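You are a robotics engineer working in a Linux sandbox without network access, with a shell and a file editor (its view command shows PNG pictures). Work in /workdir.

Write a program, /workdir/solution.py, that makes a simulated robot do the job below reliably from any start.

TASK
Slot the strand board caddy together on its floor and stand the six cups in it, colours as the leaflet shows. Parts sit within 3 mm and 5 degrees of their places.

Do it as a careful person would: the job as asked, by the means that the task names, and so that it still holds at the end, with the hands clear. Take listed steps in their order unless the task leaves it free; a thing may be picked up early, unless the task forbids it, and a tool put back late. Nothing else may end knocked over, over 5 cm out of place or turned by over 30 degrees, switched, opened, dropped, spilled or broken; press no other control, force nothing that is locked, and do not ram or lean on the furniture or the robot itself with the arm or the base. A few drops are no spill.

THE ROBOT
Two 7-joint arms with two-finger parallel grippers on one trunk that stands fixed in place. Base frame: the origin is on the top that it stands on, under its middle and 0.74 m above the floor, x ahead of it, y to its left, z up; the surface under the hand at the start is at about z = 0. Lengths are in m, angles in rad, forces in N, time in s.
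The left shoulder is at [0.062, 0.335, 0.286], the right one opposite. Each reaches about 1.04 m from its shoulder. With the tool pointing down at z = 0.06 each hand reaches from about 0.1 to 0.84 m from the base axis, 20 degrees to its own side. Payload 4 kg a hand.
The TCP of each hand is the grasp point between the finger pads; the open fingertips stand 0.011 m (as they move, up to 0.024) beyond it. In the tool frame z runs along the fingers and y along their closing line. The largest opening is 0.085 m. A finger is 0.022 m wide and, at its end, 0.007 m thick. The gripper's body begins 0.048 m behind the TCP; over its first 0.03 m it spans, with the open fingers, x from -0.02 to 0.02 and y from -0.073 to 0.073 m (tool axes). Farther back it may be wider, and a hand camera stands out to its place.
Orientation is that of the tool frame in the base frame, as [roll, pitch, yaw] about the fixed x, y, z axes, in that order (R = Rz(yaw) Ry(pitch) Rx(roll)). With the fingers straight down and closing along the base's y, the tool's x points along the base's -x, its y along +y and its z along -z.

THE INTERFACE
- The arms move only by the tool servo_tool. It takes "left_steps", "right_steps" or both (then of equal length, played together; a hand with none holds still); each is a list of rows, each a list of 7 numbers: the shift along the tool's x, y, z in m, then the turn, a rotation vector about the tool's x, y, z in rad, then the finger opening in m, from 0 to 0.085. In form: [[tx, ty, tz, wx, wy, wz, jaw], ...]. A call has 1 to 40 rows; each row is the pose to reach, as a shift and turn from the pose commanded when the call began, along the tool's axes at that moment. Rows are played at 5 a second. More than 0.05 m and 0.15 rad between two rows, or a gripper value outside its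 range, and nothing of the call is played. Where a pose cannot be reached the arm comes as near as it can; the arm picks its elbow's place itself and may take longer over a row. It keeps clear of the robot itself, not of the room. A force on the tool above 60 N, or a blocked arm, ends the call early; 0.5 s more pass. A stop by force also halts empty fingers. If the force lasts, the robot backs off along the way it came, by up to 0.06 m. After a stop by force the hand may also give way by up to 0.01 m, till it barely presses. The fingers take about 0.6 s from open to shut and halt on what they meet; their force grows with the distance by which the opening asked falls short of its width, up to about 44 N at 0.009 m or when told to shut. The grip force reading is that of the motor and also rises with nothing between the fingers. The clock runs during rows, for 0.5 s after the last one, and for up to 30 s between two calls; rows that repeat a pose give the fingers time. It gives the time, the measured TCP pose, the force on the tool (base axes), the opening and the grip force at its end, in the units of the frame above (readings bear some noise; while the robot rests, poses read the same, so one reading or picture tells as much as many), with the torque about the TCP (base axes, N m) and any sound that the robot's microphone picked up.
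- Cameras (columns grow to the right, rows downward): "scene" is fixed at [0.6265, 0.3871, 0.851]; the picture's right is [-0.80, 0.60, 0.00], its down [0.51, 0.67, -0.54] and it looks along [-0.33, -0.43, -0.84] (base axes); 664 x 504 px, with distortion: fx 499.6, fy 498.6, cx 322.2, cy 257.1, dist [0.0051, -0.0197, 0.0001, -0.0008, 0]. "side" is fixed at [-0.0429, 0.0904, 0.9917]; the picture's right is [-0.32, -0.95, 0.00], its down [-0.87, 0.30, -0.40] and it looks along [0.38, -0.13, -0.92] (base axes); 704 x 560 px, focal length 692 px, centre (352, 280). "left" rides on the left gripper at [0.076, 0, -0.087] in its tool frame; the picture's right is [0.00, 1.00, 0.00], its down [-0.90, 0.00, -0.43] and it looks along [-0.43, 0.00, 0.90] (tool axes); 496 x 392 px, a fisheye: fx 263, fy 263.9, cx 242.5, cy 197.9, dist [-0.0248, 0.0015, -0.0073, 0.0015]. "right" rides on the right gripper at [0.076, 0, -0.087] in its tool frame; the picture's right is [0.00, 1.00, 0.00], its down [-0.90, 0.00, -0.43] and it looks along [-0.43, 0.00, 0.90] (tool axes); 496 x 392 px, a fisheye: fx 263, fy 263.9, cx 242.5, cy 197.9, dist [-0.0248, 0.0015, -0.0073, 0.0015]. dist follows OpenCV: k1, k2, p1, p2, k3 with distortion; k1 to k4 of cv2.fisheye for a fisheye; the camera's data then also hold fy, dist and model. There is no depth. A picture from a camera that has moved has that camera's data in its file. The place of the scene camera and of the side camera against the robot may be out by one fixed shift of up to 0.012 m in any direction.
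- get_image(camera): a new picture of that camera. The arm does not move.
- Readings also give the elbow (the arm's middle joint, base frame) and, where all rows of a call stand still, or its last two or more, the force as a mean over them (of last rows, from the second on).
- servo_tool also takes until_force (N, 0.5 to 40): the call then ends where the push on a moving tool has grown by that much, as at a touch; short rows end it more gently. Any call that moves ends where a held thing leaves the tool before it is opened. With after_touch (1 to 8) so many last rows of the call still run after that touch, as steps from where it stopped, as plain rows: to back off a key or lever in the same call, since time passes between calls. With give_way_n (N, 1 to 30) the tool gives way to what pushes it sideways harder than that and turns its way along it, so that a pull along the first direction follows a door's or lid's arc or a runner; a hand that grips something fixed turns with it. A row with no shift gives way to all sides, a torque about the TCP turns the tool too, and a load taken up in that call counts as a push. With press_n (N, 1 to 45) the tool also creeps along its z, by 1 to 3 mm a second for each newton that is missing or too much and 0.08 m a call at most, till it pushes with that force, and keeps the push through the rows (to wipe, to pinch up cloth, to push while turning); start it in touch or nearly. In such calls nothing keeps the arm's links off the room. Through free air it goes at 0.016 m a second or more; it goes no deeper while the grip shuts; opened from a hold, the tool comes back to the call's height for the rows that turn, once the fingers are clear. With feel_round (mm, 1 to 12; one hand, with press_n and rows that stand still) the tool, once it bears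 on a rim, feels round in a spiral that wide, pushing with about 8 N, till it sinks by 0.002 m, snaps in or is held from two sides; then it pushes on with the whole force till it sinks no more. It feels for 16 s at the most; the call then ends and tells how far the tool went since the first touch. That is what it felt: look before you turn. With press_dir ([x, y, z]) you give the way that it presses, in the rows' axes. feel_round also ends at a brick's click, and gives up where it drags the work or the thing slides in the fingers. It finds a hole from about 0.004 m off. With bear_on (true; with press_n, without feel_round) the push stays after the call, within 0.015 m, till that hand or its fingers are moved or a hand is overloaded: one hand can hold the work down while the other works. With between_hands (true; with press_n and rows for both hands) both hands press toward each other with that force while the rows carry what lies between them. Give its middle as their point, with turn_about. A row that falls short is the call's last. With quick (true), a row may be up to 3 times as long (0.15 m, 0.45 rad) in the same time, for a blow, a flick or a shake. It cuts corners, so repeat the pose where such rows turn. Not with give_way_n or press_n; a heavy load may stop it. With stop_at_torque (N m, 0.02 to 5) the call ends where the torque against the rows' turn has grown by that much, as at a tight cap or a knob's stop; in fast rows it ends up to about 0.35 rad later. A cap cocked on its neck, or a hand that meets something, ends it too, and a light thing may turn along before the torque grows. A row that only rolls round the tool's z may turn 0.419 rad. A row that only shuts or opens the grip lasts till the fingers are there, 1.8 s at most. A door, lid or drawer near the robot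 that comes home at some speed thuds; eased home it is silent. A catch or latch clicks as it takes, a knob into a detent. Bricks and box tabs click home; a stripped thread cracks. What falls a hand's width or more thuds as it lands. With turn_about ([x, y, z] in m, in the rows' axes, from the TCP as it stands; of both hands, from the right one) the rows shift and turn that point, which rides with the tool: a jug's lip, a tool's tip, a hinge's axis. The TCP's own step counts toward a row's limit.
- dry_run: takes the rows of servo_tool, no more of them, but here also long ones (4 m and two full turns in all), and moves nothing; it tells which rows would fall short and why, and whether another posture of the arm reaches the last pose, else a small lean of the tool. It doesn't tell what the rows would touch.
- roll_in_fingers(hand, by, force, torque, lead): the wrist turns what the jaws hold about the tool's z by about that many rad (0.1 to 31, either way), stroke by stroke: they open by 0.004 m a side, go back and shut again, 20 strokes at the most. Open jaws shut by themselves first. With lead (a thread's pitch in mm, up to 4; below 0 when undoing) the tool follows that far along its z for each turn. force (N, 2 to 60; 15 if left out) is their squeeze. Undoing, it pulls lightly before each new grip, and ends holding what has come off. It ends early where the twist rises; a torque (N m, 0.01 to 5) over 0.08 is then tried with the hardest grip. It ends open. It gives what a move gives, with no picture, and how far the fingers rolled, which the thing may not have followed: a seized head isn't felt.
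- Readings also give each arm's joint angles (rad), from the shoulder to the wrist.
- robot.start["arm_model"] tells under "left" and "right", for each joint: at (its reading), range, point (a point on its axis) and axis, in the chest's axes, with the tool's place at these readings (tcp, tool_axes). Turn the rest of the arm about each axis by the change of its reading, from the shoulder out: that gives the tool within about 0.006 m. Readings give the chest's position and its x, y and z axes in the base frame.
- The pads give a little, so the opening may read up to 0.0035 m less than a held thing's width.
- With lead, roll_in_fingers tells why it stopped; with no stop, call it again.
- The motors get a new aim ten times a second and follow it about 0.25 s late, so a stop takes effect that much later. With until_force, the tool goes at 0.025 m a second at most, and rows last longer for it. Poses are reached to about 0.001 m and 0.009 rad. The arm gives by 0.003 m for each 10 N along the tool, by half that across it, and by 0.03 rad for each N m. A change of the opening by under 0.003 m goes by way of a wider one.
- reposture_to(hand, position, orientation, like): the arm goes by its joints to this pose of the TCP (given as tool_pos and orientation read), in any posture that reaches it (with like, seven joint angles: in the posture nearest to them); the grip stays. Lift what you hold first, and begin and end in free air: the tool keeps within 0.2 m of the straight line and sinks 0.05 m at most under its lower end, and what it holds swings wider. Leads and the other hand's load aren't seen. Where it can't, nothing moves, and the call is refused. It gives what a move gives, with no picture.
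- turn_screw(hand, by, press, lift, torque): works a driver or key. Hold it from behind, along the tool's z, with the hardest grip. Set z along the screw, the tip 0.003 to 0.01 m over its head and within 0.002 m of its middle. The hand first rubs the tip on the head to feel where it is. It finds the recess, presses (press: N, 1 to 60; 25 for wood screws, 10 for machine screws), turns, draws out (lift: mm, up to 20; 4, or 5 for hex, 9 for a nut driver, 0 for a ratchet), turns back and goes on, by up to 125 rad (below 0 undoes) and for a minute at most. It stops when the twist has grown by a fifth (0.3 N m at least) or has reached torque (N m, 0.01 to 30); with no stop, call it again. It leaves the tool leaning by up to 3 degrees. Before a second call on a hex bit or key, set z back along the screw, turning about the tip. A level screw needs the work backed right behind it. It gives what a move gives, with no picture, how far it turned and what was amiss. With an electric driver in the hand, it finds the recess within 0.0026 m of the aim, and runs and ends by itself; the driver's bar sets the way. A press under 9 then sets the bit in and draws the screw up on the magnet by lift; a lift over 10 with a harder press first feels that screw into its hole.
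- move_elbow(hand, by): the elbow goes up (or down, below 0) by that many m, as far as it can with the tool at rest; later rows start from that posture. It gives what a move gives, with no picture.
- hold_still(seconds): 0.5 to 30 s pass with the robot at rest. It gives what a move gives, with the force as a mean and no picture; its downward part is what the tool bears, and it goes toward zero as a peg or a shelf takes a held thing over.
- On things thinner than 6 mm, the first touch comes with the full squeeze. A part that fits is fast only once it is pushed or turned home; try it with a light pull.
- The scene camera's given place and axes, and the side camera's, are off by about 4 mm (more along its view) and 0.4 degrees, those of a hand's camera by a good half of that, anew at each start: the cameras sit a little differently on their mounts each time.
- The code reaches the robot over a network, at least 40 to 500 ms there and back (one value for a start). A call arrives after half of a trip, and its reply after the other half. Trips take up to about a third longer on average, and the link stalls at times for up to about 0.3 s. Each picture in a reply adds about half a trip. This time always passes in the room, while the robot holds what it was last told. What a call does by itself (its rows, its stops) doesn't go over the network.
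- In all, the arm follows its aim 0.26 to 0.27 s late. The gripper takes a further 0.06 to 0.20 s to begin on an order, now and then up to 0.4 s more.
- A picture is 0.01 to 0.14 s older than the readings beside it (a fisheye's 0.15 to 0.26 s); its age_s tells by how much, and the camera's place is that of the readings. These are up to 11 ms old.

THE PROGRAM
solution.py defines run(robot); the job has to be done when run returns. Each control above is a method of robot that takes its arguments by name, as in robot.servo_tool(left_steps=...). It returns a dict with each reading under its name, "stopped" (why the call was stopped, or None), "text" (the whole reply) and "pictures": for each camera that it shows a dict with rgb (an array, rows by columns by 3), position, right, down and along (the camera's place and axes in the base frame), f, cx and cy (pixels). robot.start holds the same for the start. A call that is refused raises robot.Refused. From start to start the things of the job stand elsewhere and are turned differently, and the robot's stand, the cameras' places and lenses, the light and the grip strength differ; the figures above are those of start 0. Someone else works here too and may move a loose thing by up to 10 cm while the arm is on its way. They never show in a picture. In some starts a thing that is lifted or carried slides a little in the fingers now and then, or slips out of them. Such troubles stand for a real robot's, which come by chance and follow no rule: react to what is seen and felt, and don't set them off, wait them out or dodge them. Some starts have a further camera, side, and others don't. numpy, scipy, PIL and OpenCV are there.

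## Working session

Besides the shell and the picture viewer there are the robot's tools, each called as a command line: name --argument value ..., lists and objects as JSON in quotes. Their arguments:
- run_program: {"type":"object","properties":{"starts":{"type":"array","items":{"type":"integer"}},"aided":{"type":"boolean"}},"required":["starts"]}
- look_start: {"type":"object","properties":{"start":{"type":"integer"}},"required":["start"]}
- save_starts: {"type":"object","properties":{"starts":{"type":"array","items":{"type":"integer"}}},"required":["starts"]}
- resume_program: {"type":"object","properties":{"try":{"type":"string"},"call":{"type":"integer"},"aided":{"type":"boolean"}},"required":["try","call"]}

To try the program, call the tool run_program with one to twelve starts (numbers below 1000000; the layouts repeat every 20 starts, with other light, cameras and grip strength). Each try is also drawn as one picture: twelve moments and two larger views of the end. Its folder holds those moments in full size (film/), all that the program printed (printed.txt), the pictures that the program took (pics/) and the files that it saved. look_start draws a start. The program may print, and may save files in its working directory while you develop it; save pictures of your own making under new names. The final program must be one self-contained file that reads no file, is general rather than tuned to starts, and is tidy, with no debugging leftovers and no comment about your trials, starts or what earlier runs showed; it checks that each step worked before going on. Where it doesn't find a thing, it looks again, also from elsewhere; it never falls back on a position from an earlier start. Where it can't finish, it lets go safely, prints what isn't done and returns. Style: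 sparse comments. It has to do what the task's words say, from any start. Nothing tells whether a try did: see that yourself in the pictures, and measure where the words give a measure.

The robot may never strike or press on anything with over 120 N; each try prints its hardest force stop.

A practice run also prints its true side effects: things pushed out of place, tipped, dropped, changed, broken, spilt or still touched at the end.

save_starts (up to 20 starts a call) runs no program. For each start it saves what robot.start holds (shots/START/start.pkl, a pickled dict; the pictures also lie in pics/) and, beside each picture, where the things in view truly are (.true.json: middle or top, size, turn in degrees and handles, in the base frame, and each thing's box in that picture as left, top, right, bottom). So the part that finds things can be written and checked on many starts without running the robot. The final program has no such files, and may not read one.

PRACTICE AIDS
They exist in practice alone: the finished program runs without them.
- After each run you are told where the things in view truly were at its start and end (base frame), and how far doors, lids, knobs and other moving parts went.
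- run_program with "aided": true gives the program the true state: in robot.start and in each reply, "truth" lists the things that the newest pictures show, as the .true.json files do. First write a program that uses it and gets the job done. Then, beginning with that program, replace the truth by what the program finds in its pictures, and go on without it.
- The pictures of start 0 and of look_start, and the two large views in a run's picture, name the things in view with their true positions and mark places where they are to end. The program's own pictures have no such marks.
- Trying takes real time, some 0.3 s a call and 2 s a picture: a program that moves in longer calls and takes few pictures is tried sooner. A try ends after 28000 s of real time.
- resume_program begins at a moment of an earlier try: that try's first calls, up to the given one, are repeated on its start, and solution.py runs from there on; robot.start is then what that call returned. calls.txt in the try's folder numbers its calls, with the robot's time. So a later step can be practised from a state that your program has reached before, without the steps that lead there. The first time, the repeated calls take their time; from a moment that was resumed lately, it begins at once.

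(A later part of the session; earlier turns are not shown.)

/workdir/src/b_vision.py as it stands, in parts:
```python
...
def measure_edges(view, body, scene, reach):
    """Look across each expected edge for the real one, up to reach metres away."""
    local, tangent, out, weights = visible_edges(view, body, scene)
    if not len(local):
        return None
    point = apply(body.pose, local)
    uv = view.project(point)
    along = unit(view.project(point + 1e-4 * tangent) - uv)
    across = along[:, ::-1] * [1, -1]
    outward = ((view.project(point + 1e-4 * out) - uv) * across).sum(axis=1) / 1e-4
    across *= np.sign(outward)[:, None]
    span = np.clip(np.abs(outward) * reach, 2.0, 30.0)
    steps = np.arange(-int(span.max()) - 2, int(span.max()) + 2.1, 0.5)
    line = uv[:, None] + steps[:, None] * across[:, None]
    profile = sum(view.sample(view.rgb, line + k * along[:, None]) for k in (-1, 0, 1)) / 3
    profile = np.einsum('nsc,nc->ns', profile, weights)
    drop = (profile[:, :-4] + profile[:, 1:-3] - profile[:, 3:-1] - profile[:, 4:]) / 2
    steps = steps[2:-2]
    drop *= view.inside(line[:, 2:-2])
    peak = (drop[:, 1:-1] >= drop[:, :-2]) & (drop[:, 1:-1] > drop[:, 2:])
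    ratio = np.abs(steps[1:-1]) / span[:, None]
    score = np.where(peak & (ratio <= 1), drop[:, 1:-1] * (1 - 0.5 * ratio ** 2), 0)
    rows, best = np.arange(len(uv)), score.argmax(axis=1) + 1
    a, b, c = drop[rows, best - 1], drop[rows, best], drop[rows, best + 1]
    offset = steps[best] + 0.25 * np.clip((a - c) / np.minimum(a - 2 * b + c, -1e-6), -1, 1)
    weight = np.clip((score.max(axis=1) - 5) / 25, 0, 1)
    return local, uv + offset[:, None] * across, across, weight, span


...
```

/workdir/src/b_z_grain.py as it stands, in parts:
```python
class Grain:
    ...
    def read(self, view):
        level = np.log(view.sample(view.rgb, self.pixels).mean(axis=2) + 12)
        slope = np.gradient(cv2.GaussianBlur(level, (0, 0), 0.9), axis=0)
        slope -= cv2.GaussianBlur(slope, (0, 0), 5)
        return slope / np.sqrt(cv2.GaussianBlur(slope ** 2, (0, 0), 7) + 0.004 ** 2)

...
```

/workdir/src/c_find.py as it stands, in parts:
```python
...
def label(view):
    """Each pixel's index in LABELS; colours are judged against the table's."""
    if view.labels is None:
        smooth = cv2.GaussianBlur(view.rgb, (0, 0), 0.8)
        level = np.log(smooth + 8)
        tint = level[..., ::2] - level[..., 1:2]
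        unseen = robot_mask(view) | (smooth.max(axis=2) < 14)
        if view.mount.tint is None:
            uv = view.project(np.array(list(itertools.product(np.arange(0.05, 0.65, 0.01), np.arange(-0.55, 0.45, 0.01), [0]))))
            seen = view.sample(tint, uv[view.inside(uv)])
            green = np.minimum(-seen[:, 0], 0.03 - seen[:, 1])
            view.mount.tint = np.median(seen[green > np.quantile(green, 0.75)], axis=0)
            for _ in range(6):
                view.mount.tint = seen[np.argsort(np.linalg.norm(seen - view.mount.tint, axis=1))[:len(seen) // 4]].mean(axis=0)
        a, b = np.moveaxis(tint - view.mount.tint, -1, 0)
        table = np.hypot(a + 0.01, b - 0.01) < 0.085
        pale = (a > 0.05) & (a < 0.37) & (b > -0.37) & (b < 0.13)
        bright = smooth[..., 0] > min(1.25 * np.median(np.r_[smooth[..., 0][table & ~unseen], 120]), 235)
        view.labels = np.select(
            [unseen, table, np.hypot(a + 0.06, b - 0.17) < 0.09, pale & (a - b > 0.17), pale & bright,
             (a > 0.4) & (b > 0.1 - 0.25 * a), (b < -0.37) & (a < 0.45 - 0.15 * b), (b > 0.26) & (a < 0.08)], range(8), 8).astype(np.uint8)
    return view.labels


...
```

```bash
cd /workdir && cat src/e_driver.py src/f_watch.py src/g_plan.py
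```

```text
class Driver:
    """Moves the arms and takes pictures."""

    def __init__(self, robot):
        self.robot = robot
        self.arms = [Arm(name, robot.start) for name in ('left', 'right')]
        self.fixed = {name: Mount() for name in robot.start['pictures'] if name not in ('left', 'right')}
        self.things = [Body('foot', np.eye(4), colour='robot')]
        self.walls = np.array([0.68, max(0.435, self.arms[0].pose[1, 3] + 0.3)])
        self.reply, self.active = robot.start, None

    def other(self, arm):
        return self.arms[1 - self.arms.index(arm)]

    def note(self, reply):
        self.reply = reply
        for arm in self.arms:
            arm.update(reply)
        return reply['stopped']

    def room(self, arm, without=(), planning=False):
        other = self.other(arm)
        bodies = [b for b in self.things if b not in without and b is not arm.held]
        return Room(bodies, other.capsules(other.park_joints if planning else other.joints), self.walls, planning)

    def play(self, arm, poses, rest=0, **options):
        """Follow the poses; gives the reason if the arm was stopped."""
        poses, stopped = list(poses) or [arm.aim], None
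        poses += poses[-1:] * rest
        while poses and not stopped:
            n = next((i for i, T in enumerate(poses[:40]) if apart(arm.aim, T)[1] > 2.9), 40)
            part, poses = poses[:n], poses[n:]
            rows = [[*map(float, twist(inv(arm.aim) @ T)), float(arm.jaw)] for T in part]
            stopped = self.note(self.robot.servo_tool(**{arm.name + '_steps': rows}, **options))
            if stopped and 'lies on the row' in stopped:
                way = [arm.aim] + part
                marks = [blend(a, b)(f) for a, b in zip(way, way[1:]) for f in np.linspace(0, 1, 11)]
                arm.aim = min(marks, key=lambda T: np.dot(apart(T, arm.pose), (1, 0.02)))
            else:
                arm.aim = arm.pose if stopped else part[-1]
            LOG('stopped', arm, stopped, options)
            if arm.held and arm.opening < 0.5 * arm.width:
                raise Lost(f'the {arm.held} slipped out of the {arm.name} hand')
        return stopped

    @staticmethod
    def trim(arm, share=1.0):
        """In free air, take up what the commanded pose has drifted from the measured one."""
        arm.aim = blend(arm.aim, arm.pose)(share)

    def settle(self, arm, goal, slack=0.004):
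        for _ in range(4):
            if np.all(np.less(apart(arm.pose, goal), (slack, 6 * slack))):
                self.trim(arm, 0.7)
                return True
            before = arm.pose
            if self.play(arm, [arm.aim], rest=3):
                return False
            if np.all(np.less(apart(arm.pose, before), (0.0004, 0.002))):
                if apart(arm.pose, goal)[0] > 0.03:
                    break
                self.trim(arm)
                if self.play(arm, straight(arm.aim, goal), rest=2):
                    return False
        self.trim(arm)
        return np.all(np.less(apart(arm.pose, goal), (2 * slack, 12 * slack)))

    def glide(self, arm, poses):
        stopped = self.play(arm, poses, rest=3)
        if stopped:
            raise Trouble(f'the {arm.name} arm was stopped on its way: {stopped}')

    def rise(self, arm, height):
        """Straight up, slowly at first."""
        start = arm.aim
        clear = raised(start, min(height, 0.03))
        self.play(arm, straight(start, clear, 0.008) + straight(clear, raised(start, height)), rest=2)

    def lift_elbow(self, arm, slack):
        way = arm.elbow(arm.elbow_up(arm.joints)) - arm.elbow(arm.joints)
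        if np.linalg.norm(way) > slack:
            self.note(self.robot.move_elbow(hand=arm.name, by=float(way[2] + 0.02)))
            self.trim(arm)

    def travel(self, arm, goal, jaw=None):
        """Go to a pose through free air; False if there is no clear way."""
        width = arm.opening if arm.held else jaw or arm.jaw
        load = None if arm.held is None else apply(arm.held.local, arm.held.shape.skin)
        for slack in (0.08, 0.015, 0.015):
            self.lift_elbow(arm, slack)
            found = self.room(arm).route(arm, arm.joints, arm.aim, goal, width, load)
            if found is not None:
                arm.jaw = jaw or arm.jaw
                self.glide(arm, found[0])
                LOG('joints', arm, found[1])
                return self.settle(arm, goal)
        return False

    def set_jaw(self, arm, jaw):
        arm.jaw = jaw
        self.play(arm, [arm.aim], rest=3)

    def as_view(self, name, picture):
        links = POLE + [link for arm in self.arms for link in arm.capsules(arm.joints)[:3 if arm.name == name else 5]]
        if name in self.fixed:
            return View(picture, self.fixed[name], links=links)
        arm = next(arm for arm in self.arms if arm.name == name)
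        arm.pose = camera_pose(picture) @ inv(arm.camera)
        return View(picture, arm.mount, arm.pose, arm.opening, links)

    def view(self, name):
        return self.as_view(name, self.robot.get_image(camera=name)['pictures'][name])

    def unpark(self, arm):
        if apart(arm.aim, arm.parked)[0] < 0.03:
            self.glide(arm, arm.sweep(arm.joints, arm.aim, arm.ready))

    def park(self, arm):
        if apart(arm.aim, arm.parked)[0] > 0.03:
            if not self.travel(arm, arm.ready):
                raise Trouble(f'the {arm.name} arm cannot get out of the way')
            self.lift_elbow(arm, 0.015)
            self.glide(arm, arm.sweep(arm.joints, arm.aim, arm.parked))


# ---------------------------------------------------------------- keeping track

IN_FINGERS = np.array([0.003, 0.0005, 0.006, 0.005, 0.06, 0.005])
ROUGH = (0.012, 0.006, 0.003, 0.0012, 0.0008)
FINE = (0.004, 0.002, 0.0012, 0.0008)


class Watcher(Driver):
    """Finds the things and follows where they go."""

    def family(self, root):
        return [b for b in self.things if root in lineage(b)]

    def roots(self):
        return [b for b in self.things if b.parent is None and b.kind not in ('foot', 'leaflet')]

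    def over(self, arm, point, z, yaw):
        way = point[:2] - arm.shoulder[:2]
        return arm.from_polar(np.clip(np.linalg.norm(way), 0.24, 0.64), np.arctan2(way[1], way[0]), z, yaw, 0, 0)

    def survey(self):
        views = [self.as_view(name, picture) for name, picture in self.robot.start['pictures'].items()]
        for arm in self.arms:
            self.glide(arm, straight(arm.aim, raised(arm.aim, max(0.0, 0.38 - arm.aim[2, 3]))))
            if arm.joints[1] < 0:  # A flipped shoulder rights itself with the hand drawn in.
                self.glide(arm, arm.sweep(arm.joints, arm.aim, arm.tucked))
                self.lift_elbow(arm, 0.015)
        for radius, bearing, yaw in ((0.27, -0.35, 1.9), (0.3, -0.6, -1.0), (0.4, 0.0, -1.9)):
            for arm in sorted(self.arms, key=lambda a: -abs(a.pose[1, 3])):
                side = np.sign(arm.shoulder[1])
                for goal in (arm.from_polar(radius, bearing * side, 0.42, yaw * side, 0, 0), arm.ready):
                    if self.travel(arm, goal):
                        views.append(self.view(arm.name))
            views += [self.view(name) for name in self.fixed]
            found = Findings(views)
            LOG('survey', views, found)
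            if not found.missing:
                break
        else:
            raise Trouble('not found: ' + ', '.join(found.missing))
        self.found, self.floor, self.rack, self.walls = found, found.floor, found.rack, found.table
        self.things += [found.floor, found.rack] + found.boards + found.cups + found.leaflets

    def calibrate(self, arm):
        """See the floor from four sides to learn how the hand's camera sits."""
        for _ in range(3):
            views = []
            for yaw, z, back in ((1.9, 0.13, 0.0), (0.6, 0.2, 0.09), (-0.6, 0.13, 0.0), (-1.9, 0.2, 0.09)):
                goal = self.over(arm, self.floor.pose[:3, 3], z, yaw)
                if any(self.travel(arm, goal @ shift(x), 0.085) for x in (back, 0)):
                    views.append(self.view(arm.name))
            fit = Fit(views, [self.floor], self.things, {self.floor: PLANAR, arm.mount: MOUNT_PLAY}, ROUGH)
            LOG('calibrate', arm, views, fit)
            if len(views) > 1 and min(fit.agreement(view=view)[0] for view in views) > 0.7:
                arm.mount.fitted = True
                return
            fit.undo()
            self.search(arm, self.floor)
        raise Trouble(f'the {arm.name} camera does not agree with itself on the floor')

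    def take_arm(self, arm):
        self.park(self.other(arm))
        self.unpark(arm)
        self.active = arm
        if not arm.mount.fitted:
            self.calibrate(arm)

    def refind(self, views, root):
        """Look for a thing round where it was."""
        was, family = root.local, self.family(root)
        chart = Chart(views, was[:2, 3] - 0.32, was[:2, 3] + 0.32)
        twins = [b for b in self.things if b is not root and (b.kind, b.colour) == (root.kind, root.colour)]
        best, best_score = None, 0
        for _, T in standing_guesses(chart, root, 3):
            for turn in {'cup': (0, 0.5, -0.5), 'floor': (0,), 'rack': np.arange(4) * np.pi / 2}[root.kind]:
                root.local = T @ flat(0, 0, turn)
                agreement, count = Fit(views, family, self.things, {root: PLANAR}, ROUGH).agreement()
                share, sight = likeness(views, family, self.things)
                free = all(apart(root.pose, b.pose)[0] > 0.04 for b in twins) and apart(root.pose, was)[0] < 0.2
                if free and share > 0.7 and sight > 0.3 and agreement > 0.5 and share + agreement > best_score:
                    best, best_score = root.local, share + agreement
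        root.local = was if best is None else best
        LOG('say', 'refind', str(root), mm(inv(was) @ root.local), best_score)
        return best is not None

    def search(self, arm, root):
        """Look for a thing from higher up and from other sides."""
        for z, yaw in ((0.3, 0.0), (0.34, 1.7), (0.34, -1.7)):
            if self.travel(arm, self.over(arm, root.pose[:3, 3], z, yaw)):
                view = self.view(arm.name)
                LOG('keep', view, 'search')
                if self.refind([view], root):
                    return
        raise Trouble(f'the {root} is not to be seen')

    def watch(self, view):
        """Follow things that are no longer where they stood; gives those that cannot be found in this view."""
        gone = []
        for root in self.roots():
            share, sight = likeness([view], self.family(root), self.things)
            if sight > 0.5 and share < 0.5 + 0.1 * (root.kind != 'cup'):
                LOG('say', 'amiss', str(root), share, sight)
                if not self.refind([view], root):
                    gone.append(root)
        return gone

    def follow_held(self, arm, view):
        body = arm.held
        was = body.local
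        if body.kind == 'cup':
            pads = Body('cup', np.eye(4), arm)
            body.parent = pads
            fit = Fit([view], [body], self.things, {pads: IN_FINGERS}, ROUGH[1:])
            match = fit.agreement()[0]
            body.parent, body.local = arm, pads.local @ was if match > 0.6 else was
        else:
            pose, match = arm.grain.slid(view, was)
            body.local = pose if match > 0.25 else was
        LOG('held', body, was, match)

    def look(self, arm, root, reaches=FINE, touching=False):
        """Measure a thing, and what the hand holds, anew; False if the thing is far from where it was."""
        view, was = self.view(arm.name), root.pose
        if arm.held:
            self.follow_held(arm, view)
        family = self.family(root)
        fit = Fit([view], family, self.things, {root: PLANAR}, reaches)
        LOG('look', arm, view, fit)
        agreement, count = fit.agreement()
        if touching:
            if agreement < 0.7:
                fit.undo()
            return True
        if agreement < 0.6 or count < 15 or likeness([view], family, self.things)[0] < 0.65:
            fit.undo()
            if not self.refind([view], root):
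                self.rise(arm, 0.05)
                self.search(arm, root)
                return False
        gone = self.watch(view)
        if gone:
            self.rise(arm, 0.05)
            for thing in gone:
                self.search(arm, thing)
        return not gone and apart(was, root.pose)[0] < 0.012


# ---------------------------------------------------------------- grips and places

LIFT = 0.075


class Grip:
    """A tool pose in a thing's frame, with the opening to come with and the width between the pads."""

    def __init__(self, pad, inset, jaw, width, cost, drop=0.0):
        self.pose = pad @ shift(z=inset - tip_reach(width))
        self.jaw, self.width, self.cost, self.drop = jaw, width, cost, drop


def board_grips(kind):
    top, depths = {'side': (WALL, (0.035, 0.028)), 'cross': (WALL, (0.024,)), 'handle': (0.12, (0.036, 0.024))}[kind]
    for depth, flip, lean in itertools.product(depths, (0, np.pi), (0, 0.17, -0.17, 0.35, -0.35, 0.52, -0.52)):
        height = top - depth + 0.012 * np.cos(lean) + 0.011 * abs(np.sin(lean))
        yield Grip(pointing_down((0, 0, height), flip, lean), 0.012, 0.022, THICK, 6 * lean ** 2 + 60 * (depths[0] - depth))


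def cup_grips():
    slope = CUP_HALF * (1 - CUP_TAPER) / CUP_TOP
    for drop, quarter, lean in itertools.product((0.007, 0), range(4), (0, 0.2, -0.2, 0.45, -0.45, 0.7, -0.7)):
        turn, cost = flat(0, 0, quarter * np.pi / 2), 10 * lean ** 2 + (drop == 0)
        height = CUP_TOP - 0.0142 - drop + 0.007 * np.cos(lean) + 0.011 * abs(np.sin(lean))
        yield Grip(turn @ pointing_down((0, 0, height), 0, lean), 0.007, 0.066, 2 * CUP_HALF, cost, drop)
        wall = turn @ frame((0, CUP_HALF - 0.001 - slope * drop, height), (-slope, 0, 0))
        for flip in (0, np.pi):
            yield Grip(wall @ pointing_down((0, 0, 0), flip, lean), 0.007, 0.014, 0.0028, 0.7 + cost, drop)


def grips_for(kind):
    """Those grips in which the hand's body and camera keep off the thing."""
    def gap(grip):
        planes = placed_planes(gripper(grip.width)[0][:5], grip.pose)
        return (np.einsum('skc,nc->nsk', planes[..., :3], SHAPES[kind].skin) + planes[..., 3]).max(axis=2).min()
    return [grip for grip in (cup_grips() if kind == 'cup' else board_grips(kind)) if gap(grip) > 0.012]


GRIPS = {kind: grips_for(kind) for kind in ('side', 'cross', 'handle', 'cup')}


class Place:
    """Where a thing is to go, in its parent's frame. At entry above that it may first touch; at rim it must fit."""

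    def __init__(self, parent, local, entry=0.0, rim=None, aside=0.0):
        self.parent, self.local, self.entry, self.aside = parent, local, entry, aside
        self.rim = entry if rim is None else rim

    def pose(self, turn):
        return (np.eye(4) if self.parent is None else self.parent.pose) @ self.local @ flat(0, 0, turn)

    def hover(self, turn):
        return self.pose(0) @ shift(0, self.aside, self.entry + 0.03) @ flat(0, 0, turn)


class Move:
    def __init__(self, arm, body, grip, place, turn):
        self.arm, self.body, self.grip, self.place, self.turn = arm, body, grip, place, turn
        self.drop = grip.drop if place.entry else 0.0

    def poses(self):
        """Above the thing, on it, above its place and in its place."""
        grip = self.grip.pose
        pick, put = self.body.pose @ grip, self.place.pose(self.turn) @ grip
        return raised(pick, LIFT), pick, self.place.hover(self.turn) @ grip, raised(put, self.drop)


class Planner(Watcher):
    """Chooses arm, grip and way."""

    def lift_off(self, move, room, pick):
        """The way up with the thing in hand; a loose one may be drawn away from what overhangs it."""
        load = apply(move.body.pose, move.body.shape.skin[::2]) + (0, 0, 0.01)
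        slants = [(0, 0)] + [(0.012, 0), (-0.012, 0), (0, 0.012), (0, -0.012)] * (move.body.parent is None)

        def gap(slant):
            return min(0.005, *(room.gap(load + (*slant, z), 0.01) for z in (0.003, 0.03, 0.06)))
        bend = shift(*max(slants, key=gap), 0.015) @ pick
        clear = raised(bend, 0.015)
        return straight(pick, bend, 0.006) + straight(bend, clear, 0.01) + straight(clear, raised(bend, LIFT - 0.015))

    def feasible(self, move, rooms, known):
        arm, jaw = move.arm, move.grip.jaw
        room, free = rooms
        above, pick, hover, put = move.poses()
        if not all(free.hand_clear(arm, T, jaw, 0.003) for T in (pick, put)):
            return False
        for upper, lower, there in ((hover, put, free), (above, pick, room)):
            key = arm, move.body, jaw, tuple(lower.round(4).ravel())
            if key not in known:
                start = (arm.elbow_up(arm.joints), arm.aim) if arm is self.active else (arm.ready_joints, arm.ready)
                way = there.route(arm, *start, upper, jaw)
                known[key] = way[1] if way and free.trace(arm, way[1], straight(upper, lower), jaw, 0.002) is not None else None
            if known[key] is None:
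                return False
        lifted = self.lift_off(move, free, pick)[-1]
        q = free.trace(arm, known[key], [lifted], jaw, 0.002)
        load = apply(inv(move.grip.pose), move.body.shape.skin)
        way = None if q is None else free.route(arm, arm.elbow_up(q), lifted, hover, jaw, load)
        return way is not None and free.trace(arm, way[1], straight(hover, put), jaw, 0.002) is not None

    def plan(self, bodies, places, arms):
        """The easiest move of one of these things to one of these places, or None."""
        options, rooms, known = [], {}, {}
        for arm, body in itertools.product(arms, bodies):
            rooms[arm, body] = self.room(arm, [], True), self.room(arm, [body], True)
            turns = np.arange(0, 6, np.pi / 2 if body.kind == 'cup' else np.pi)
            for grip, place, turn in itertools.product(GRIPS[body.kind], places, turns):
                move = Move(arm, body, grip, place, turn)
                poses = move.poses()
                cost = grip.cost + 0.5 * (arm is not self.active)
                for T in poses:
                    cost += arm.strain(T) / 2 if np.isfinite(cost) else 0
                if np.isfinite(cost):
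                    options.append((cost + 0.05 * abs(arm.polar(poses[1])[3] - arm.polar(poses[3])[3]), move))
        options.sort(key=lambda option: option[0])
        return next((m for _, m in options if self.feasible(m, rooms[m.arm, m.body], known)), None)

    def free_spots(self, size):
        """Bare places on the table, those first that both arms reach best."""
        room = Room(self.things, [], self.walls)
        ring = [(r * np.cos(a), r * np.sin(a), 0.012) for r in (0.02, size / 2, size) for a in np.arange(0, 6.2, 0.3)]
        spots = []
        for x, y in itertools.product(np.arange(0.09, 0.66, 0.03), np.arange(-0.51, 0.6, 0.03)):
            points = apply(shift(x, y), ring)
            if self.found.bare_round(x, y) > size and room.gap(points, 0.02) > 0.008 and room.robot_gap(points, []) > 0.03:
                spots.append((max(abs(np.hypot(*(arm.shoulder[:2] - (x, y))) - 0.42) for arm in self.arms), x, y))
        spread = []
        for _, x, y in sorted(spots):
            if all(np.hypot(x - u, y - v) > 0.055 for u, v in spread):
                spread.append((x, y))
        return spread
```

```bash
cd /workdir && cat src/h_job.py dv.py scan.py pecks.py fits.py
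```

```text
# ---------------------------------------------------------------- the job

class Joint:
    """Where a board's joints may really be (x, y, yaw) against where they seem to be."""

    def __init__(self):
        self.chance = np.random.default_rng(1)
        self.spots = self.chance.standard_t(3, (2000, 3)) * (0.0005, 0.0004, 0.003)
        self.weights = np.ones(len(self.spots))

    def enters(self, offset, blur):
        x, y, yaw = np.abs(self.spots - offset).T
        return np.prod(0.5 + 0.5 * np.tanh(np.array([0.0007 - x, 0.0006 - y - PITCH * yaw]) / blur), axis=0)

    def likeliest(self):
        trials = np.vstack([np.zeros(3), self.spots[self.chance.choice(len(self.spots), 200, p=self.weights / self.weights.sum())]])
        return max(trials, key=lambda offset: self.weights @ self.enters(offset, 0.0006))

    def blocked(self, offset):
        self.weights *= 1 - 0.85 * self.enters(offset, 0.0003)


def steps(start, goal, step):
    n = int(np.ceil(apart(start, goal)[0] / step))
    return [blend(start, goal)(f) for f in np.linspace(0, 1, n + 1)[1:]]


class Job(Planner):
    def pick(self, move):
        """Take the thing; False if it is not as the plan expects."""
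        arm, body, grip = move.arm, move.body, move.grip
        root = body.parent or body
        if not self.travel(arm, move.poses()[0], grip.jaw) or not self.look(arm, root, ROUGH):
            return False
        near = raised(move.poses()[1], 0.04)
        if self.play(arm, straight(arm.aim, near, 0.015), rest=3) or not self.look(arm, root):
            self.rise(arm, 0.04)
            return False
        self.trim(arm, 0.7)
        pick = move.poses()[1]
        bend = raised(pick, 0.036)
        self.play(arm, steps(arm.aim, bend, 0.004) + steps(bend, pick, 0.004), rest=1, until_force=7)
        LOG('down', arm, pick, None)
        if arm.pose[2, 3] < pick[2, 3] + 0.004:
            self.set_jaw(arm, 0.0)
        LOG('shut', arm, pick, None)
        if not max(grip.width - 0.004, 0.6 * grip.width) < arm.opening < grip.width + 0.003:
            self.set_jaw(arm, grip.jaw)
            self.rise(arm, LIFT)
            return False
        way = self.lift_off(move, self.room(arm, [body]), arm.aim)
        self.hold(arm, body, grip)
        self.play(arm, way, rest=2)
        LOG('lifted', arm, raised(pick, LIFT), None)
        return True

    def hold(self, arm, body, grip):
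        view = None if body.kind == 'cup' else self.view(arm.name)
        off = twist(inv(arm.pose) @ body.pose @ grip.pose) * (1, 0, 1, 0, 1, 0)
        body.parent, body.local = arm, frame(off[:3], off[3:]) @ inv(grip.pose)
        arm.held, arm.width = body, grip.width
        if view:
            fit = Fit([view], [body], self.things, {body: (0.001, 0.0004, 0, 0, 0, 0.003)}, FINE)
            LOG('look', arm, view, fit)
            if fit.agreement()[0] < 0.7:
                fit.undo()
            arm.grain = Grain(view, body)

    def height(self, move):
        return move.body.pose[2, 3] - move.place.pose(0)[2, 3]

    def goal(self, move, height, offset=(0, 0, 0)):
        return move.place.pose(move.turn) @ flat(*offset, height) @ inv(move.body.local)

    def enter(self, move):
        """Dab at the joints, never hard enough to turn the board in the fingers, till they take it."""
        arm, body, place = move.arm, move.body, move.place
        joint, height = Joint(), place.entry + 0.004
        for attempt in range(1, 31):
            offset, held = joint.likeliest(), body.local
            self.play(arm, steps(arm.aim, self.goal(move, height, offset), 0.004), rest=2, until_force=7)
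            self.trim(arm, 0.5)
            start = self.goal(move, self.height(move), offset)
            stopped = self.play(arm, [start] + steps(start, self.goal(move, place.rim - 0.005, offset), 0.0012), rest=1, until_force=3.5)
            touch, tool = twist(inv(place.pose(move.turn)) @ body.pose)[[0, 1, 5]], arm.pose
            LOG('say', '   peck', np.round(offset * 1000, 1), 'at', np.round(touch * 1000, 1), 'h %.1f' % (1000 * self.height(move)), bool(stopped), np.round(arm.force, 1))
            if self.height(move) > place.rim - 0.003:
                self.play(arm, steps(arm.aim, raised(arm.aim, 0.003), 0.003), rest=2)
            self.look(arm, place.parent, touching=True)
            height = self.height(move) - (arm.pose[2, 3] - tool[2, 3])
            if height < place.rim - 0.003 and apart(held, body.local)[1] < 0.025:
                return True
            joint.blocked(touch)
            height = max(height, place.rim) + 0.003
            if attempt % 5 == 0:
                self.play(arm, steps(arm.aim, raised(arm.aim, place.entry + 0.006 - self.height(move)), 0.004), rest=2)
                height = place.entry + 0.004
                if not self.look(arm, place.parent):
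                    break
        return False

    def push_home(self, move):
        arm = move.arm
        for force in (6, 10, 14):
            self.play(arm, steps(arm.aim, raised(arm.aim, -self.height(move) - 0.004), 0.002), rest=1, until_force=force)
            LOG('say', '   home h %.1f' % (1000 * self.height(move)), np.round(arm.force, 1), np.round(arm.moment, 2))
            if self.height(move) > 0.002:
                self.look(arm, move.place.parent, touching=True)
            if self.height(move) <= 0.002:
                return True
            self.trim(arm)
            self.play(arm, [arm.aim @ frame((x, y, -0.001)) for x, y in ((0.001, 0), (0, 0.001), (-0.001, 0), (0, -0.001), (0, 0))], rest=1)
        return False

    def lower_cup(self, move):
        arm, place = move.arm, move.place
        for x, y in ((0, 0), (0, 0), (0.003, 0), (-0.003, 0), (0, 0.003), (0, -0.003)):
            top = self.goal(move, place.entry + 0.004, (x, y, 0))
            bottom = self.goal(move, -0.003, (x, y, 0))
            bottom[2, 3] = max(bottom[2, 3], move.poses()[3][2, 3] - 0.002)
            self.play(arm, steps(arm.aim, top, 0.004) + steps(top, bottom, 0.003), rest=1, until_force=5)
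            LOG('say', '   cup h %.1f' % (1000 * self.height(move)), np.round(arm.force, 1))
            if self.height(move) < 0.022:
                return True
            self.play(arm, steps(arm.aim, raised(arm.aim, 0.015), 0.005), rest=2)
            self.look(arm, place.parent, touching=True)
        return False

    def let_go(self, move):
        arm, body, place = move.arm, move.body, move.place
        body.parent, body.local, arm.held = place.parent, place.local @ flat(0, 0, move.turn), None
        self.set_jaw(arm, move.grip.jaw)
        self.rise(arm, 0.06)

    def put(self, move):
        arm, body, place = move.arm, move.body, move.place
        for _ in range(3):
            if not self.travel(arm, place.hover(move.turn) @ inv(body.local)):
                raise Trouble(f'there is no way to the place of the {body}')
            if place.parent is None or self.look(arm, place.parent, ROUGH):
                break
        if not (self.lower_cup(move) if body.kind == 'cup' else self.enter(move) and self.push_home(move)):
            raise Trouble(f'the {body} does not go in')
        self.let_go(move)
        self.look(arm, place.parent or body)

    def transfer(self, bodies, places):
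        """Bring one of the things to one of the places; gives the move, or None if none is possible."""
        for _ in range(6):
            move = self.plan(bodies, places, self.arms)
            if move is not None and (move.arm is not self.active or not move.arm.mount.fitted):
                self.take_arm(move.arm)
                move = self.plan(bodies, places, [move.arm])
                if move is None:
                    continue
            if move is None:
                return None
            LOG('say', '==', move.arm.name, str(move.body), mm(move.grip.pose), 'to', mm(move.place.local)[:2], round(move.turn, 1))
            if self.pick(move):
                self.put(move)
                return move
        raise Trouble(f'the {bodies[0]} cannot be grasped')

    def fill(self, kind, places, colour='wood'):
        places = list(places)
        while places:
            bodies = [b for b in self.things if (b.kind, b.colour) == (kind, colour) and b.parent is not self.floor]
            move = self.transfer(bodies, places)
            if move is not None:
                places.remove(move.place)
            elif not (kind == 'cross' and self.shift_handle()) and not self.relay(bodies, places):
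                raise Trouble(f'no arm can bring the {bodies[0]} to its place')

    def stations(self, kind):
        """Where a thing can be stood for a while."""
        if kind == 'cup':
            return [Place(None, flat(x, y, heading(self.floor.pose))) for x, y in self.free_spots(0.065)[:10]]
        taken = [round(b.local[1, 3] / RACK_PITCH) + 3 for b in self.things if b.parent is self.rack]
        return [Place(self.rack, rack_slot(i, kind), RACK_TOP - RACK_FOOT) for i, made_for in enumerate(RACK_ORDER)
                if i not in taken and (made_for == 'cross') == (kind == 'cross')]

    def shift_handle(self):
        """The tall handle board keeps the hand off its neighbours in the rack."""
        handle = self.found.boards[-1]
        return handle.local[1, 3] > 0.1 and any(self.transfer([handle], [slot]) for slot in self.stations('handle'))

    def relay(self, bodies, places):
        """Stand one of the things where it can be taken on from."""
        body = bodies[0]
        for station in self.stations(body.kind):
            was = body.parent, body.local
            body.parent, body.local = station.parent, station.local
            onward = self.plan([body], places, self.arms)
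            body.parent, body.local = was
            if onward and self.transfer(bodies, [station]):
                return True
        return False

    def assemble(self):
        floor = self.floor
        self.fill('side', [Place(floor, shift(0, y, 0), TAB) for y in (-PITCH, PITCH)])
        self.fill('cross', [Place(floor, flat(x * PITCH, 0, np.pi / 2), WALL, WALL / 2) for x in (-1.5, -0.5, 0.5, 1.5)])
        self.fill('handle', [Place(floor, np.eye(4), WALL, WALL / 2)])
        for column, row in itertools.product((1, 0, 2), (0, 1)):
            side = 1 - 2 * row
            place = Place(floor, shift((column - 1) * PITCH, side * PITCH / 2, 0), WALL, aside=side * 0.005)
            self.fill('cup', [place], self.found.pattern[3 * row + column])
# dev helpers: load the sources and draw fits
import glob, pickle, json, time, sys
exec(''.join(open(f).read() for f in sorted(glob.glob('/workdir/src/*.py'))))
np.set_printoptions(suppress=True, linewidth=200)
def save(p,im): cv2.imwrite(p,np.ascontiguousarray(np.clip(im,0,255).astype(np.uint8)[...,::-1]))
def old_view(path,hand,mount):
    r,l=pickle.load(open(path,'rb')); T=frame(l[hand+'_tool_pos'],Rotation.from_euler('xyz',l[hand+'_orientation']).as_rotvec())
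    return View(r['pictures'][hand],mount,T,l[hand+'_opening']),l
def draw(view,fit=None,scale=2,bodies=(),crop=None):
    im=cv2.resize(view.rgb,None,fx=scale,fy=scale,interpolation=cv2.INTER_CUBIC).clip(0,255).astype(np.uint8)
    def dot(p,c): cv2.circle(im,tuple(np.int32(((p+0.5)*scale-0.5)*16).tolist()),16,c,-1,cv2.LINE_AA,4)
    for v,b,e in (fit.found if fit else []):
        if v is not view: continue
        p,r=fit.residual(v,b,e)
        for q,rr,w in zip(v.lens(p),r,e[3]): dot(q,(0,255,0) if abs(rr)<1 and w>0.15 else (255,0,255))
    for b in bodies:
        for q in view.project(apply(b.pose,b.shape.samples[:,0])): dot(np.clip(q,-50,2000),(255,0,0))
    return im if crop is None else im[int(crop[1]*scale):int(crop[3]*scale),int(crop[0]*scale):int(crop[2]*scale)]
def sheet(p,ims,cols=2):
    h=max(i.shape[0] for i in ims); w=max(i.shape[1] for i in ims)
    ims=[np.pad(i,((0,h-i.shape[0]),(0,w-i.shape[1]),(0,0))) for i in ims]
    while len(ims)%cols: ims.append(np.zeros_like(ims[0]))
    save(p,np.vstack([np.hstack(ims[i:i+cols]) for i in range(0,len(ims),cols)]))
def mm(T): t=twist(T); return np.round(np.r_[t[:3]*1000,t[3:]*1000],1)
def loadview(p):
    d=pickle.load(open(p,'rb')); m=Mount(); m.local=d['mount']; m.tint=d.get('tint'); v=View(d['pic'],m,d['hand'],d['jaw'],d.get('links',())); v.things=d.get('things'); return v
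def rv(run,i): return loadview(glob.glob('/workdir/runs/%s*/view%03d.pkl'%(run,i))[0])
exec(open('/workdir/dev_tail.py').read().split('def from_truth')[1].split('def which_start')[0].join(['def from_truth','']))
def truth(n):
    class J: things=[]
    j=J(); j.things=[]; from_truth(j,n); return j
def start_views(n):
    st=pickle.load(open('/workdir/shots/%d/start.pkl'%n,'rb')); arms=[Arm(k,st) for k in('left','right')]
    vs=[View(st['pictures'][a.name],a.mount,a.pose) for a in arms]+[View(st['pictures'][k],Mount()) for k in st['pictures'] if k not in('left','right')]
    return st,arms,vs
def all_views(run,n):
    st,arms,vs=start_views(n)
    links=[c for a in arms for c in a.capsules(a.joints)]+POLE
    for v in vs: v.links=links
    if run:
        for d in pickle.load(open('/workdir/runs/%s/survey.pkl'%run,'rb'))[2:]:
            a=[a for a in arms if a.name==d['name']][0]; vs.append(View(d['pic'],a.mount,d['hand'],d['jaw'],[a.capsules(a.joints)[0] for a in arms]+POLE))
    return vs
PAL=np.array([(0,0,0),(0,150,0),(0,190,220),(190,130,60),(255,255,255),(255,0,0),(255,255,0),(0,0,255),(110,110,110)],np.uint8)
import sys,re,glob
for d in sorted(glob.glob('/workdir/runs/%s*'%sys.argv[1])):
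    L=open(d+'/log.txt').read().split('\n'); o=[]; n=0; cur=''
    for l in L:
        if ' == ' in l: w=l.split(); o.append(' '+w[2][0].upper()+w[3][:2]); n=0; cup='cup' in l
        elif 'peck' in l: n+=1
        elif ' home h' in l: o.append('%d'%n if n else '+'); n=0
        elif 'SLID' in l:
            v=[float(x) for x in re.findall(r'-?[\d.]+',l)]
            if abs(v[1])>2.2 or v[3]<0.4 or (not cup): o.append('(%.0f,%.0f,%.0f m%.1f)'%tuple(v))
        elif 'STOP' in l: o.append('[STOP]')
        elif 'amiss' in l: o.append('[amiss %s]'%l.split()[2])
        elif 'refind' in l: o.append('[ref %s]'%','.join(l.split('[')[1].split()[:2]))
        elif 'differ' in l: o.append('[q]')
        elif 'calibrate' in l: o.append('[cal %s]'%l.split()[-2])
        elif 'cup h' in l and float(l.split()[3])>12: o.append('[h%s]'%l.split()[3])
        elif 'TROUBLE' in l: o.append(' TROUBLE(%d)'%n)
        elif 'NOTE' in l: o.append('[%s]'%l.split('NOTE')[1].strip()[:40])
    print(d.split('_')[-1],''.join(o))
import sys,re
run,n=sys.argv[1],int(sys.argv[2]); k=-1; o=[]
for l in open('/workdir/runs/%s/log.txt'%run):
    if ' == ' in l:
        k+=1
        if k==n: print(l.strip()[:110])
    elif k==n:
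        if 'peck' in l:
            v=re.findall(r'-?[\d.]+',l.split(' at ')[1]); o.append('%s,%s,%.0f h%s'%(v[0],v[1],float(v[2]),v[3]))
        elif 'look#' in l and not o: print(re.sub(r'sd \[.*\] ','',re.sub(' +',' ',l.strip()))[:90])
        elif 'shut' in l or 'SLID' in l or 'home' in l: print(re.sub(' +',' ',l.strip())[:120])
print(' | '.join(o))
exec(open('/workdir/dv.py').read())
ims=[]
for a in sys.argv[1:]:
    run,ns=a.split(':')
    for i in ns.split(','): ims.append(cv2.resize(cv2.imread(glob.glob('runs/%s*/fit%03d.jpg'%(run,int(i)))[0])[...,::-1],None,fx=0.6,fy=0.6,interpolation=cv2.INTER_AREA))
sheet('v/a.png',ims,3 if len(ims)>4 else 2)
```

```bash
cd /workdir && python3 scan.py 013 | cut -c1-420; ls runs/013_start6 | head -30 | tr '\n' ' '; grep -n "refind\|amiss\|TROUBLE\|==" runs/013_start6/log.txt | cut -c1-150 | head -20
```

```text
start0 [cal 1.00] Lsi2 Lsi4 Lcr1 Lcr1 Lha2 Lcr2 Lcr(0,2,0 m0.8)1 Lha12[cal 0.86][ref -1.4,4.5][cal 0.85][ref -0.5,-1.4][cal 0.83][ref 0.1,0.2] TROUBLE(0)
start1 [cal 0.98] Rsi1 Rsi1 Rcr1 Rcr(0,4,0 m0.7)1 Rha1 Rcr(0,2,0 m0.8)2 Rcr(-0,3,0 m0.5)3 Rha1 Rye Rye Rbl Rre[ref -13.4,52.1] Rre Rre[cal 0.85][ref -0.4,-1.8][cal 0.81][ref 0.3,-0.1][cal 0.86][ref -0.3,-0.] TROUBLE(0)
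start12 [cal 0.98] Lsi5 Lsi(1,4,0 m0.7)1 Lcr1 Lcr1 Lha TROUBLE(30)
start14 [cal 1.00] Lsi1 Lsi1 Lcr3 Lcr2 Lha1 Lcr1 Lcr1 Lha1 Lye Lye Lbl[q] Lre Lre[cal 0.92] Rbl
start2 [cal 0.98] Rsi5 Rsi1 Rcr1 Rcr3 Rha3 Rcr2 Rcr1 Rha1 Rye Rye Rbl[cal 0.95] Lre[ref -0.5,-0.1] Rre Lbl[ref -0.5,0.1]
start3 [cal 0.96] Rsi15 Rsi1 Rcr1 Rcr2 Rha7 Rcr1 Rcr1 Rha2 Rye Rye Rbl Rre[ref -46.2,-88.5][cal 0.99] Lre Rre Rbl
start4 [cal 0.98] Lsi2 Lsi1 Lcr1 Lcr1 Lha(-0,6,0 m0.8)3 Lcr1 Lcr1 Lha18 Lye[cal 0.89] Rye[q][ref 0.,0.][ref 0.8,-0.2] Lbl Rre[ref -0.2,-3.7][ref -0.3,0.1] Rre[ref -3.5,-5.2][ref 0.5,-0.2][ref -1.8,0.9][ref -0.1,0.3] Rbl[ref -1.4,-0.4][h46.4][h46.6]
start5 [cal 0.99] Rsi2 Rsi1 Rcr2 Rcr1 Rha1 Rcr1 Rcr2 Rha1 Rye Rye Rbl Rre Rre[cal 0.92] Lbl(-1,-2,23 m0.8)
start6 [cal 0.99] Rsi2 Rsi1[cal 0.90] Lsi2 Lcr(0,4,0 m0.6)1 Rcr1 Rha1 Rcr(1,5,0 m0.8)2 Lcr1 Lha[ref 0.,0.][ref 1.6,-0.3] Lha1 Lye[ref 0.,0.][ref 0.7,-0.1](1,-4,9 m0.8)[ref 0.,0.][ref 0.7,-0.6] Lye Lye Lbl(-0,4,10 m1.0)[ref 0.,0.][ref 0.5,-0.1][ref 0.,0.][ref -0.4,-0.4][ref 0.,0.][ref 0.3,0.2][h120.8][h121.0][h120.6][h120.7][h44.0][h44.4] TROUBLE(0)
start9 [cal 1.00] Rsi1 Rsi1 Rcr1 Rcr3 Rha4 Rcr2[cal 0.96] Lcr1 Rha1 Rye Rye Rbl Rre Lre Lbl
calls.txt film film.png fit001.jpg fit002.jpg fit003.jpg fit004.jpg fit005.jpg fit006.jpg fit007.jpg fit008.jpg fit009.jpg fit010.jpg fit011.jpg fit012.jpg fit013.jpg fit014.jpg fit015.jpg fit016.jpg fit017.jpg fit018.jpg fit019.jpg fit020.jpg fit021.jpg fit022.jpg fit023.jpg fit024.jpg fit025.jpg fit026.jpg fit027.jpg 4:81 == right side board [  -0.    -0.    33.3    0.  3141.6    0. ] to [ 0. 63.] 0.0
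18:145 == right side board [  -0.    -0.    33.3    0.  3141.6    0. ] to [0. 0.] 0.0
32:237 == left side board [   2.1    0.    34.8 3130.3   -0.  -266.7] to [  0. -63.] 0.0
46:296 == left cross board [   2.1    0.    45.8 3130.3   -0.  -266.7] to [31.5  0. ] 3.1
59:360 == right cross board [  -0.    -0.    44.3    0.  3141.6    0. ] to [-94.5   0. ] 3.1
71:407 == right handle board [  -0.    -0.   108.3    0.  3141.6    0. ] to [   0. -108.] 0.0
83:451 == right cross board [  -2.1   -0.    45.8    0.  2971.6    0. ] to [-31.5   0. ] 3.1
98:520 == left cross board [   0.     0.    44.3 3141.6    0.     0. ] to [94.5  0. ] 3.1
110:566 == left handle board [   2.1    0.   109.8 3130.3   -0.  -266.7] to [0. 0.] 0.0
112:573 refind rack [0. 0. 0. 0. 0. 0.] 0
114:586 refind rack [ 1.6 -0.3  0.   0.   0.  -3.3] 1.6161373133125785
115:586 == left handle board [   2.1    0.   109.8 3130.3   -0.  -266.7] to [0. 0.] 0.0
127:636 == left yellow cup [   24.7     3.5    66.9  2102.8 -2094.7   169.9] to [ 0.  31.5] 0.0
135:664 refind floor [0. 0. 0. 0. 0. 0.] 0
137:682 refind floor [ 0.7 -0.1  0.   0.   0.   0.5] 1.938671209540034
142:706 refind floor [0. 0. 0. 0. 0. 0.] 0
144:720 refind floor [ 0.7 -0.6  0.   0.   0.  -1.6] 1.925444987119561
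145:720 == left yellow cup [    0.      5.6    63.5  1971.7 -1971.7   451.3] to [360. -30.] 1.6
153:780 == left yellow cup [  -0.    -0.    60.8    0.  3141.6    0. ] to [  0.  -31.5] 1.6
162:818 == left blue cup [  -24.7     0.     65.2 -2201.9  2201.9   -42.7] to [-63.   31.5] 0.0
```

```bash
cd /workdir && sed -n '110,113p;132,136p;162,180p' runs/013_start6/log.txt | cut -c1-60 | grep look; python3 fits.py 013_start6:63,72,73,92,93,94
```

```text
573 look#60 rack [0.5 0.1 0.  0.  0.  0.2] sd [0.21 0.05 0. 
664 look#70 floor [ 0.2  0.8  0.   0.   0.  -1.2] sd [0.08 0
828 look#82 blue cup [   2.9   -5.6    0.     0.     0.  -47
832 look#83 blue cup [-0.3  1.   0.   0.   0.   4.4] sd [0.1
846 look#84 floor [ 0.4 -0.1  0.   0.   0.   0.2] sd [0.12 0
874 look#86 floor [-0.5  0.2  0.   0.   0.   2.8] sd [0.11 0
896 look#88 floor [-0.1  0.4  0.   0.   0.   0.4] sd [0.09 0
```

View /workdir/v/a.png

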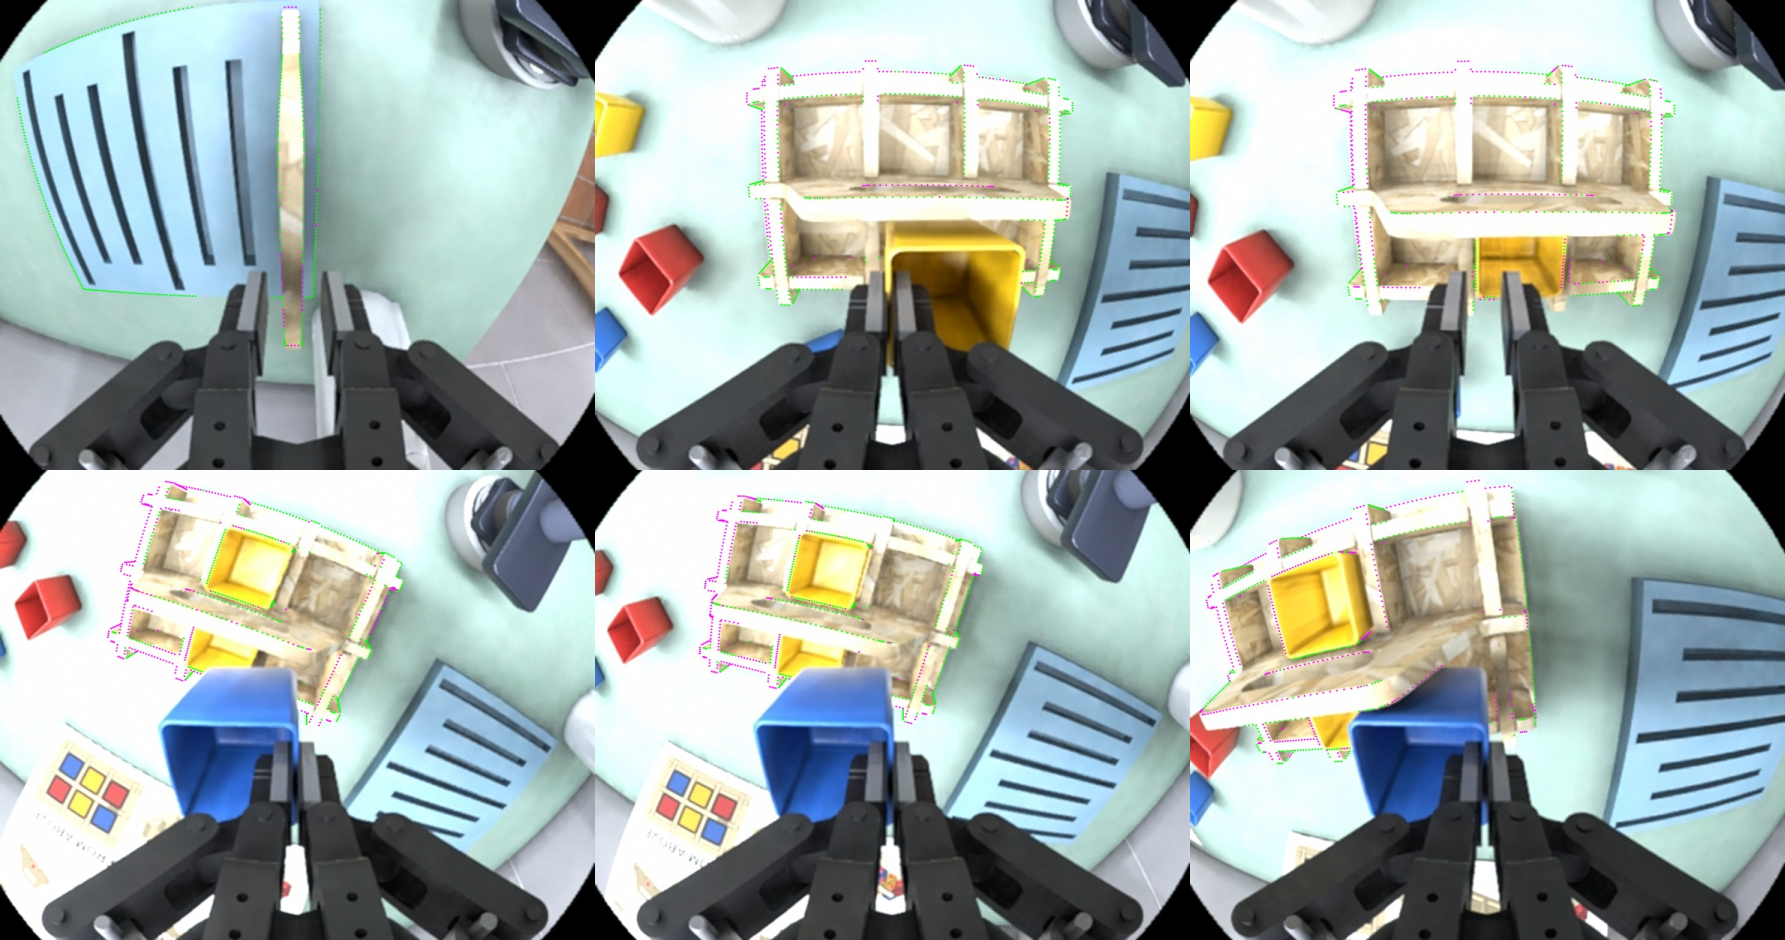

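```bash
cd /workdir && cat t26.py && python3 - <<'E'
import re
p='src/b_vision.py'; s=open(p).read()
s=s.replace("""    profile = np.einsum('nsc,nc->ns', profile, weights)
""","""    clipped = np.where(np.abs(steps) < span[:, None] + 1, profile[..., 0], 255).min(axis=1) > 236
    profile = np.einsum('nsc,nc->ns', profile, weights)
""")
s=s.replace("""    return local, uv + offset[:, None] * across, across, weight, span
""","""    keep = ~clipped | (weight > 0.15)
    return [a[keep] for a in (local, uv + offset[:, None] * across, across, weight, span)] if keep.any() else None
""")
open(p,'w').write(s)
p='src/c_find.py'; s=open(p).read()
s=s.replace("""        pale = (a > 0.05)""","""        unseen |= table & (smooth[..., 2] > 248)
        pale = (a > 0.05)""")
open(p,'w').write(s)
E
```

```text
exec(open('dv.py').read())
import re
rows=[]
for d in sorted(glob.glob('runs/013*')):
    o=[]
    for l in open(d+'/log.txt'):
        m=re.match(r'\d+ look#(\d+) (floor|rack|\w+ cup) .* ag (\S+) (\d+)',l)
        if not m or (int(m.group(1))%2 and 'cup' not in l): continue
        v=loadview(d+'/view%03d.pkl'%int(m.group(1))); B=[Body(k,T,colour=c) for k,c,T in v.things]
        k=m.group(2)
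        if 'cup' in k: fam=[min((b for b in B if str(b)==k),key=lambda b:apart(b.pose,v.hand)[0])]
        else:
            root=[b for b in B if b.kind==k][0]
            fam=[b for b in B if np.abs((inv(root.pose)@b.pose)[:2,3]).max()<0.12 and abs(b.pose[2,3]-root.pose[2,3])<(0.0005 if k=='floor' else 0.018) and (k=='floor' or b.kind!='cup')]
        lk=likeness([v],fam,B); o.append((k[-3:],int(m.group(1)),float(m.group(3)),int(m.group(4)),round(float(lk[0]),2),round(float(lk[1]),2)))
    print(d[9:],len(o),[r for r in o if r[2]<0.7 and r[4]<0.8 or r[4]<0.72][:7],'lowag',sum(r[2]<0.7 for r in o))
```

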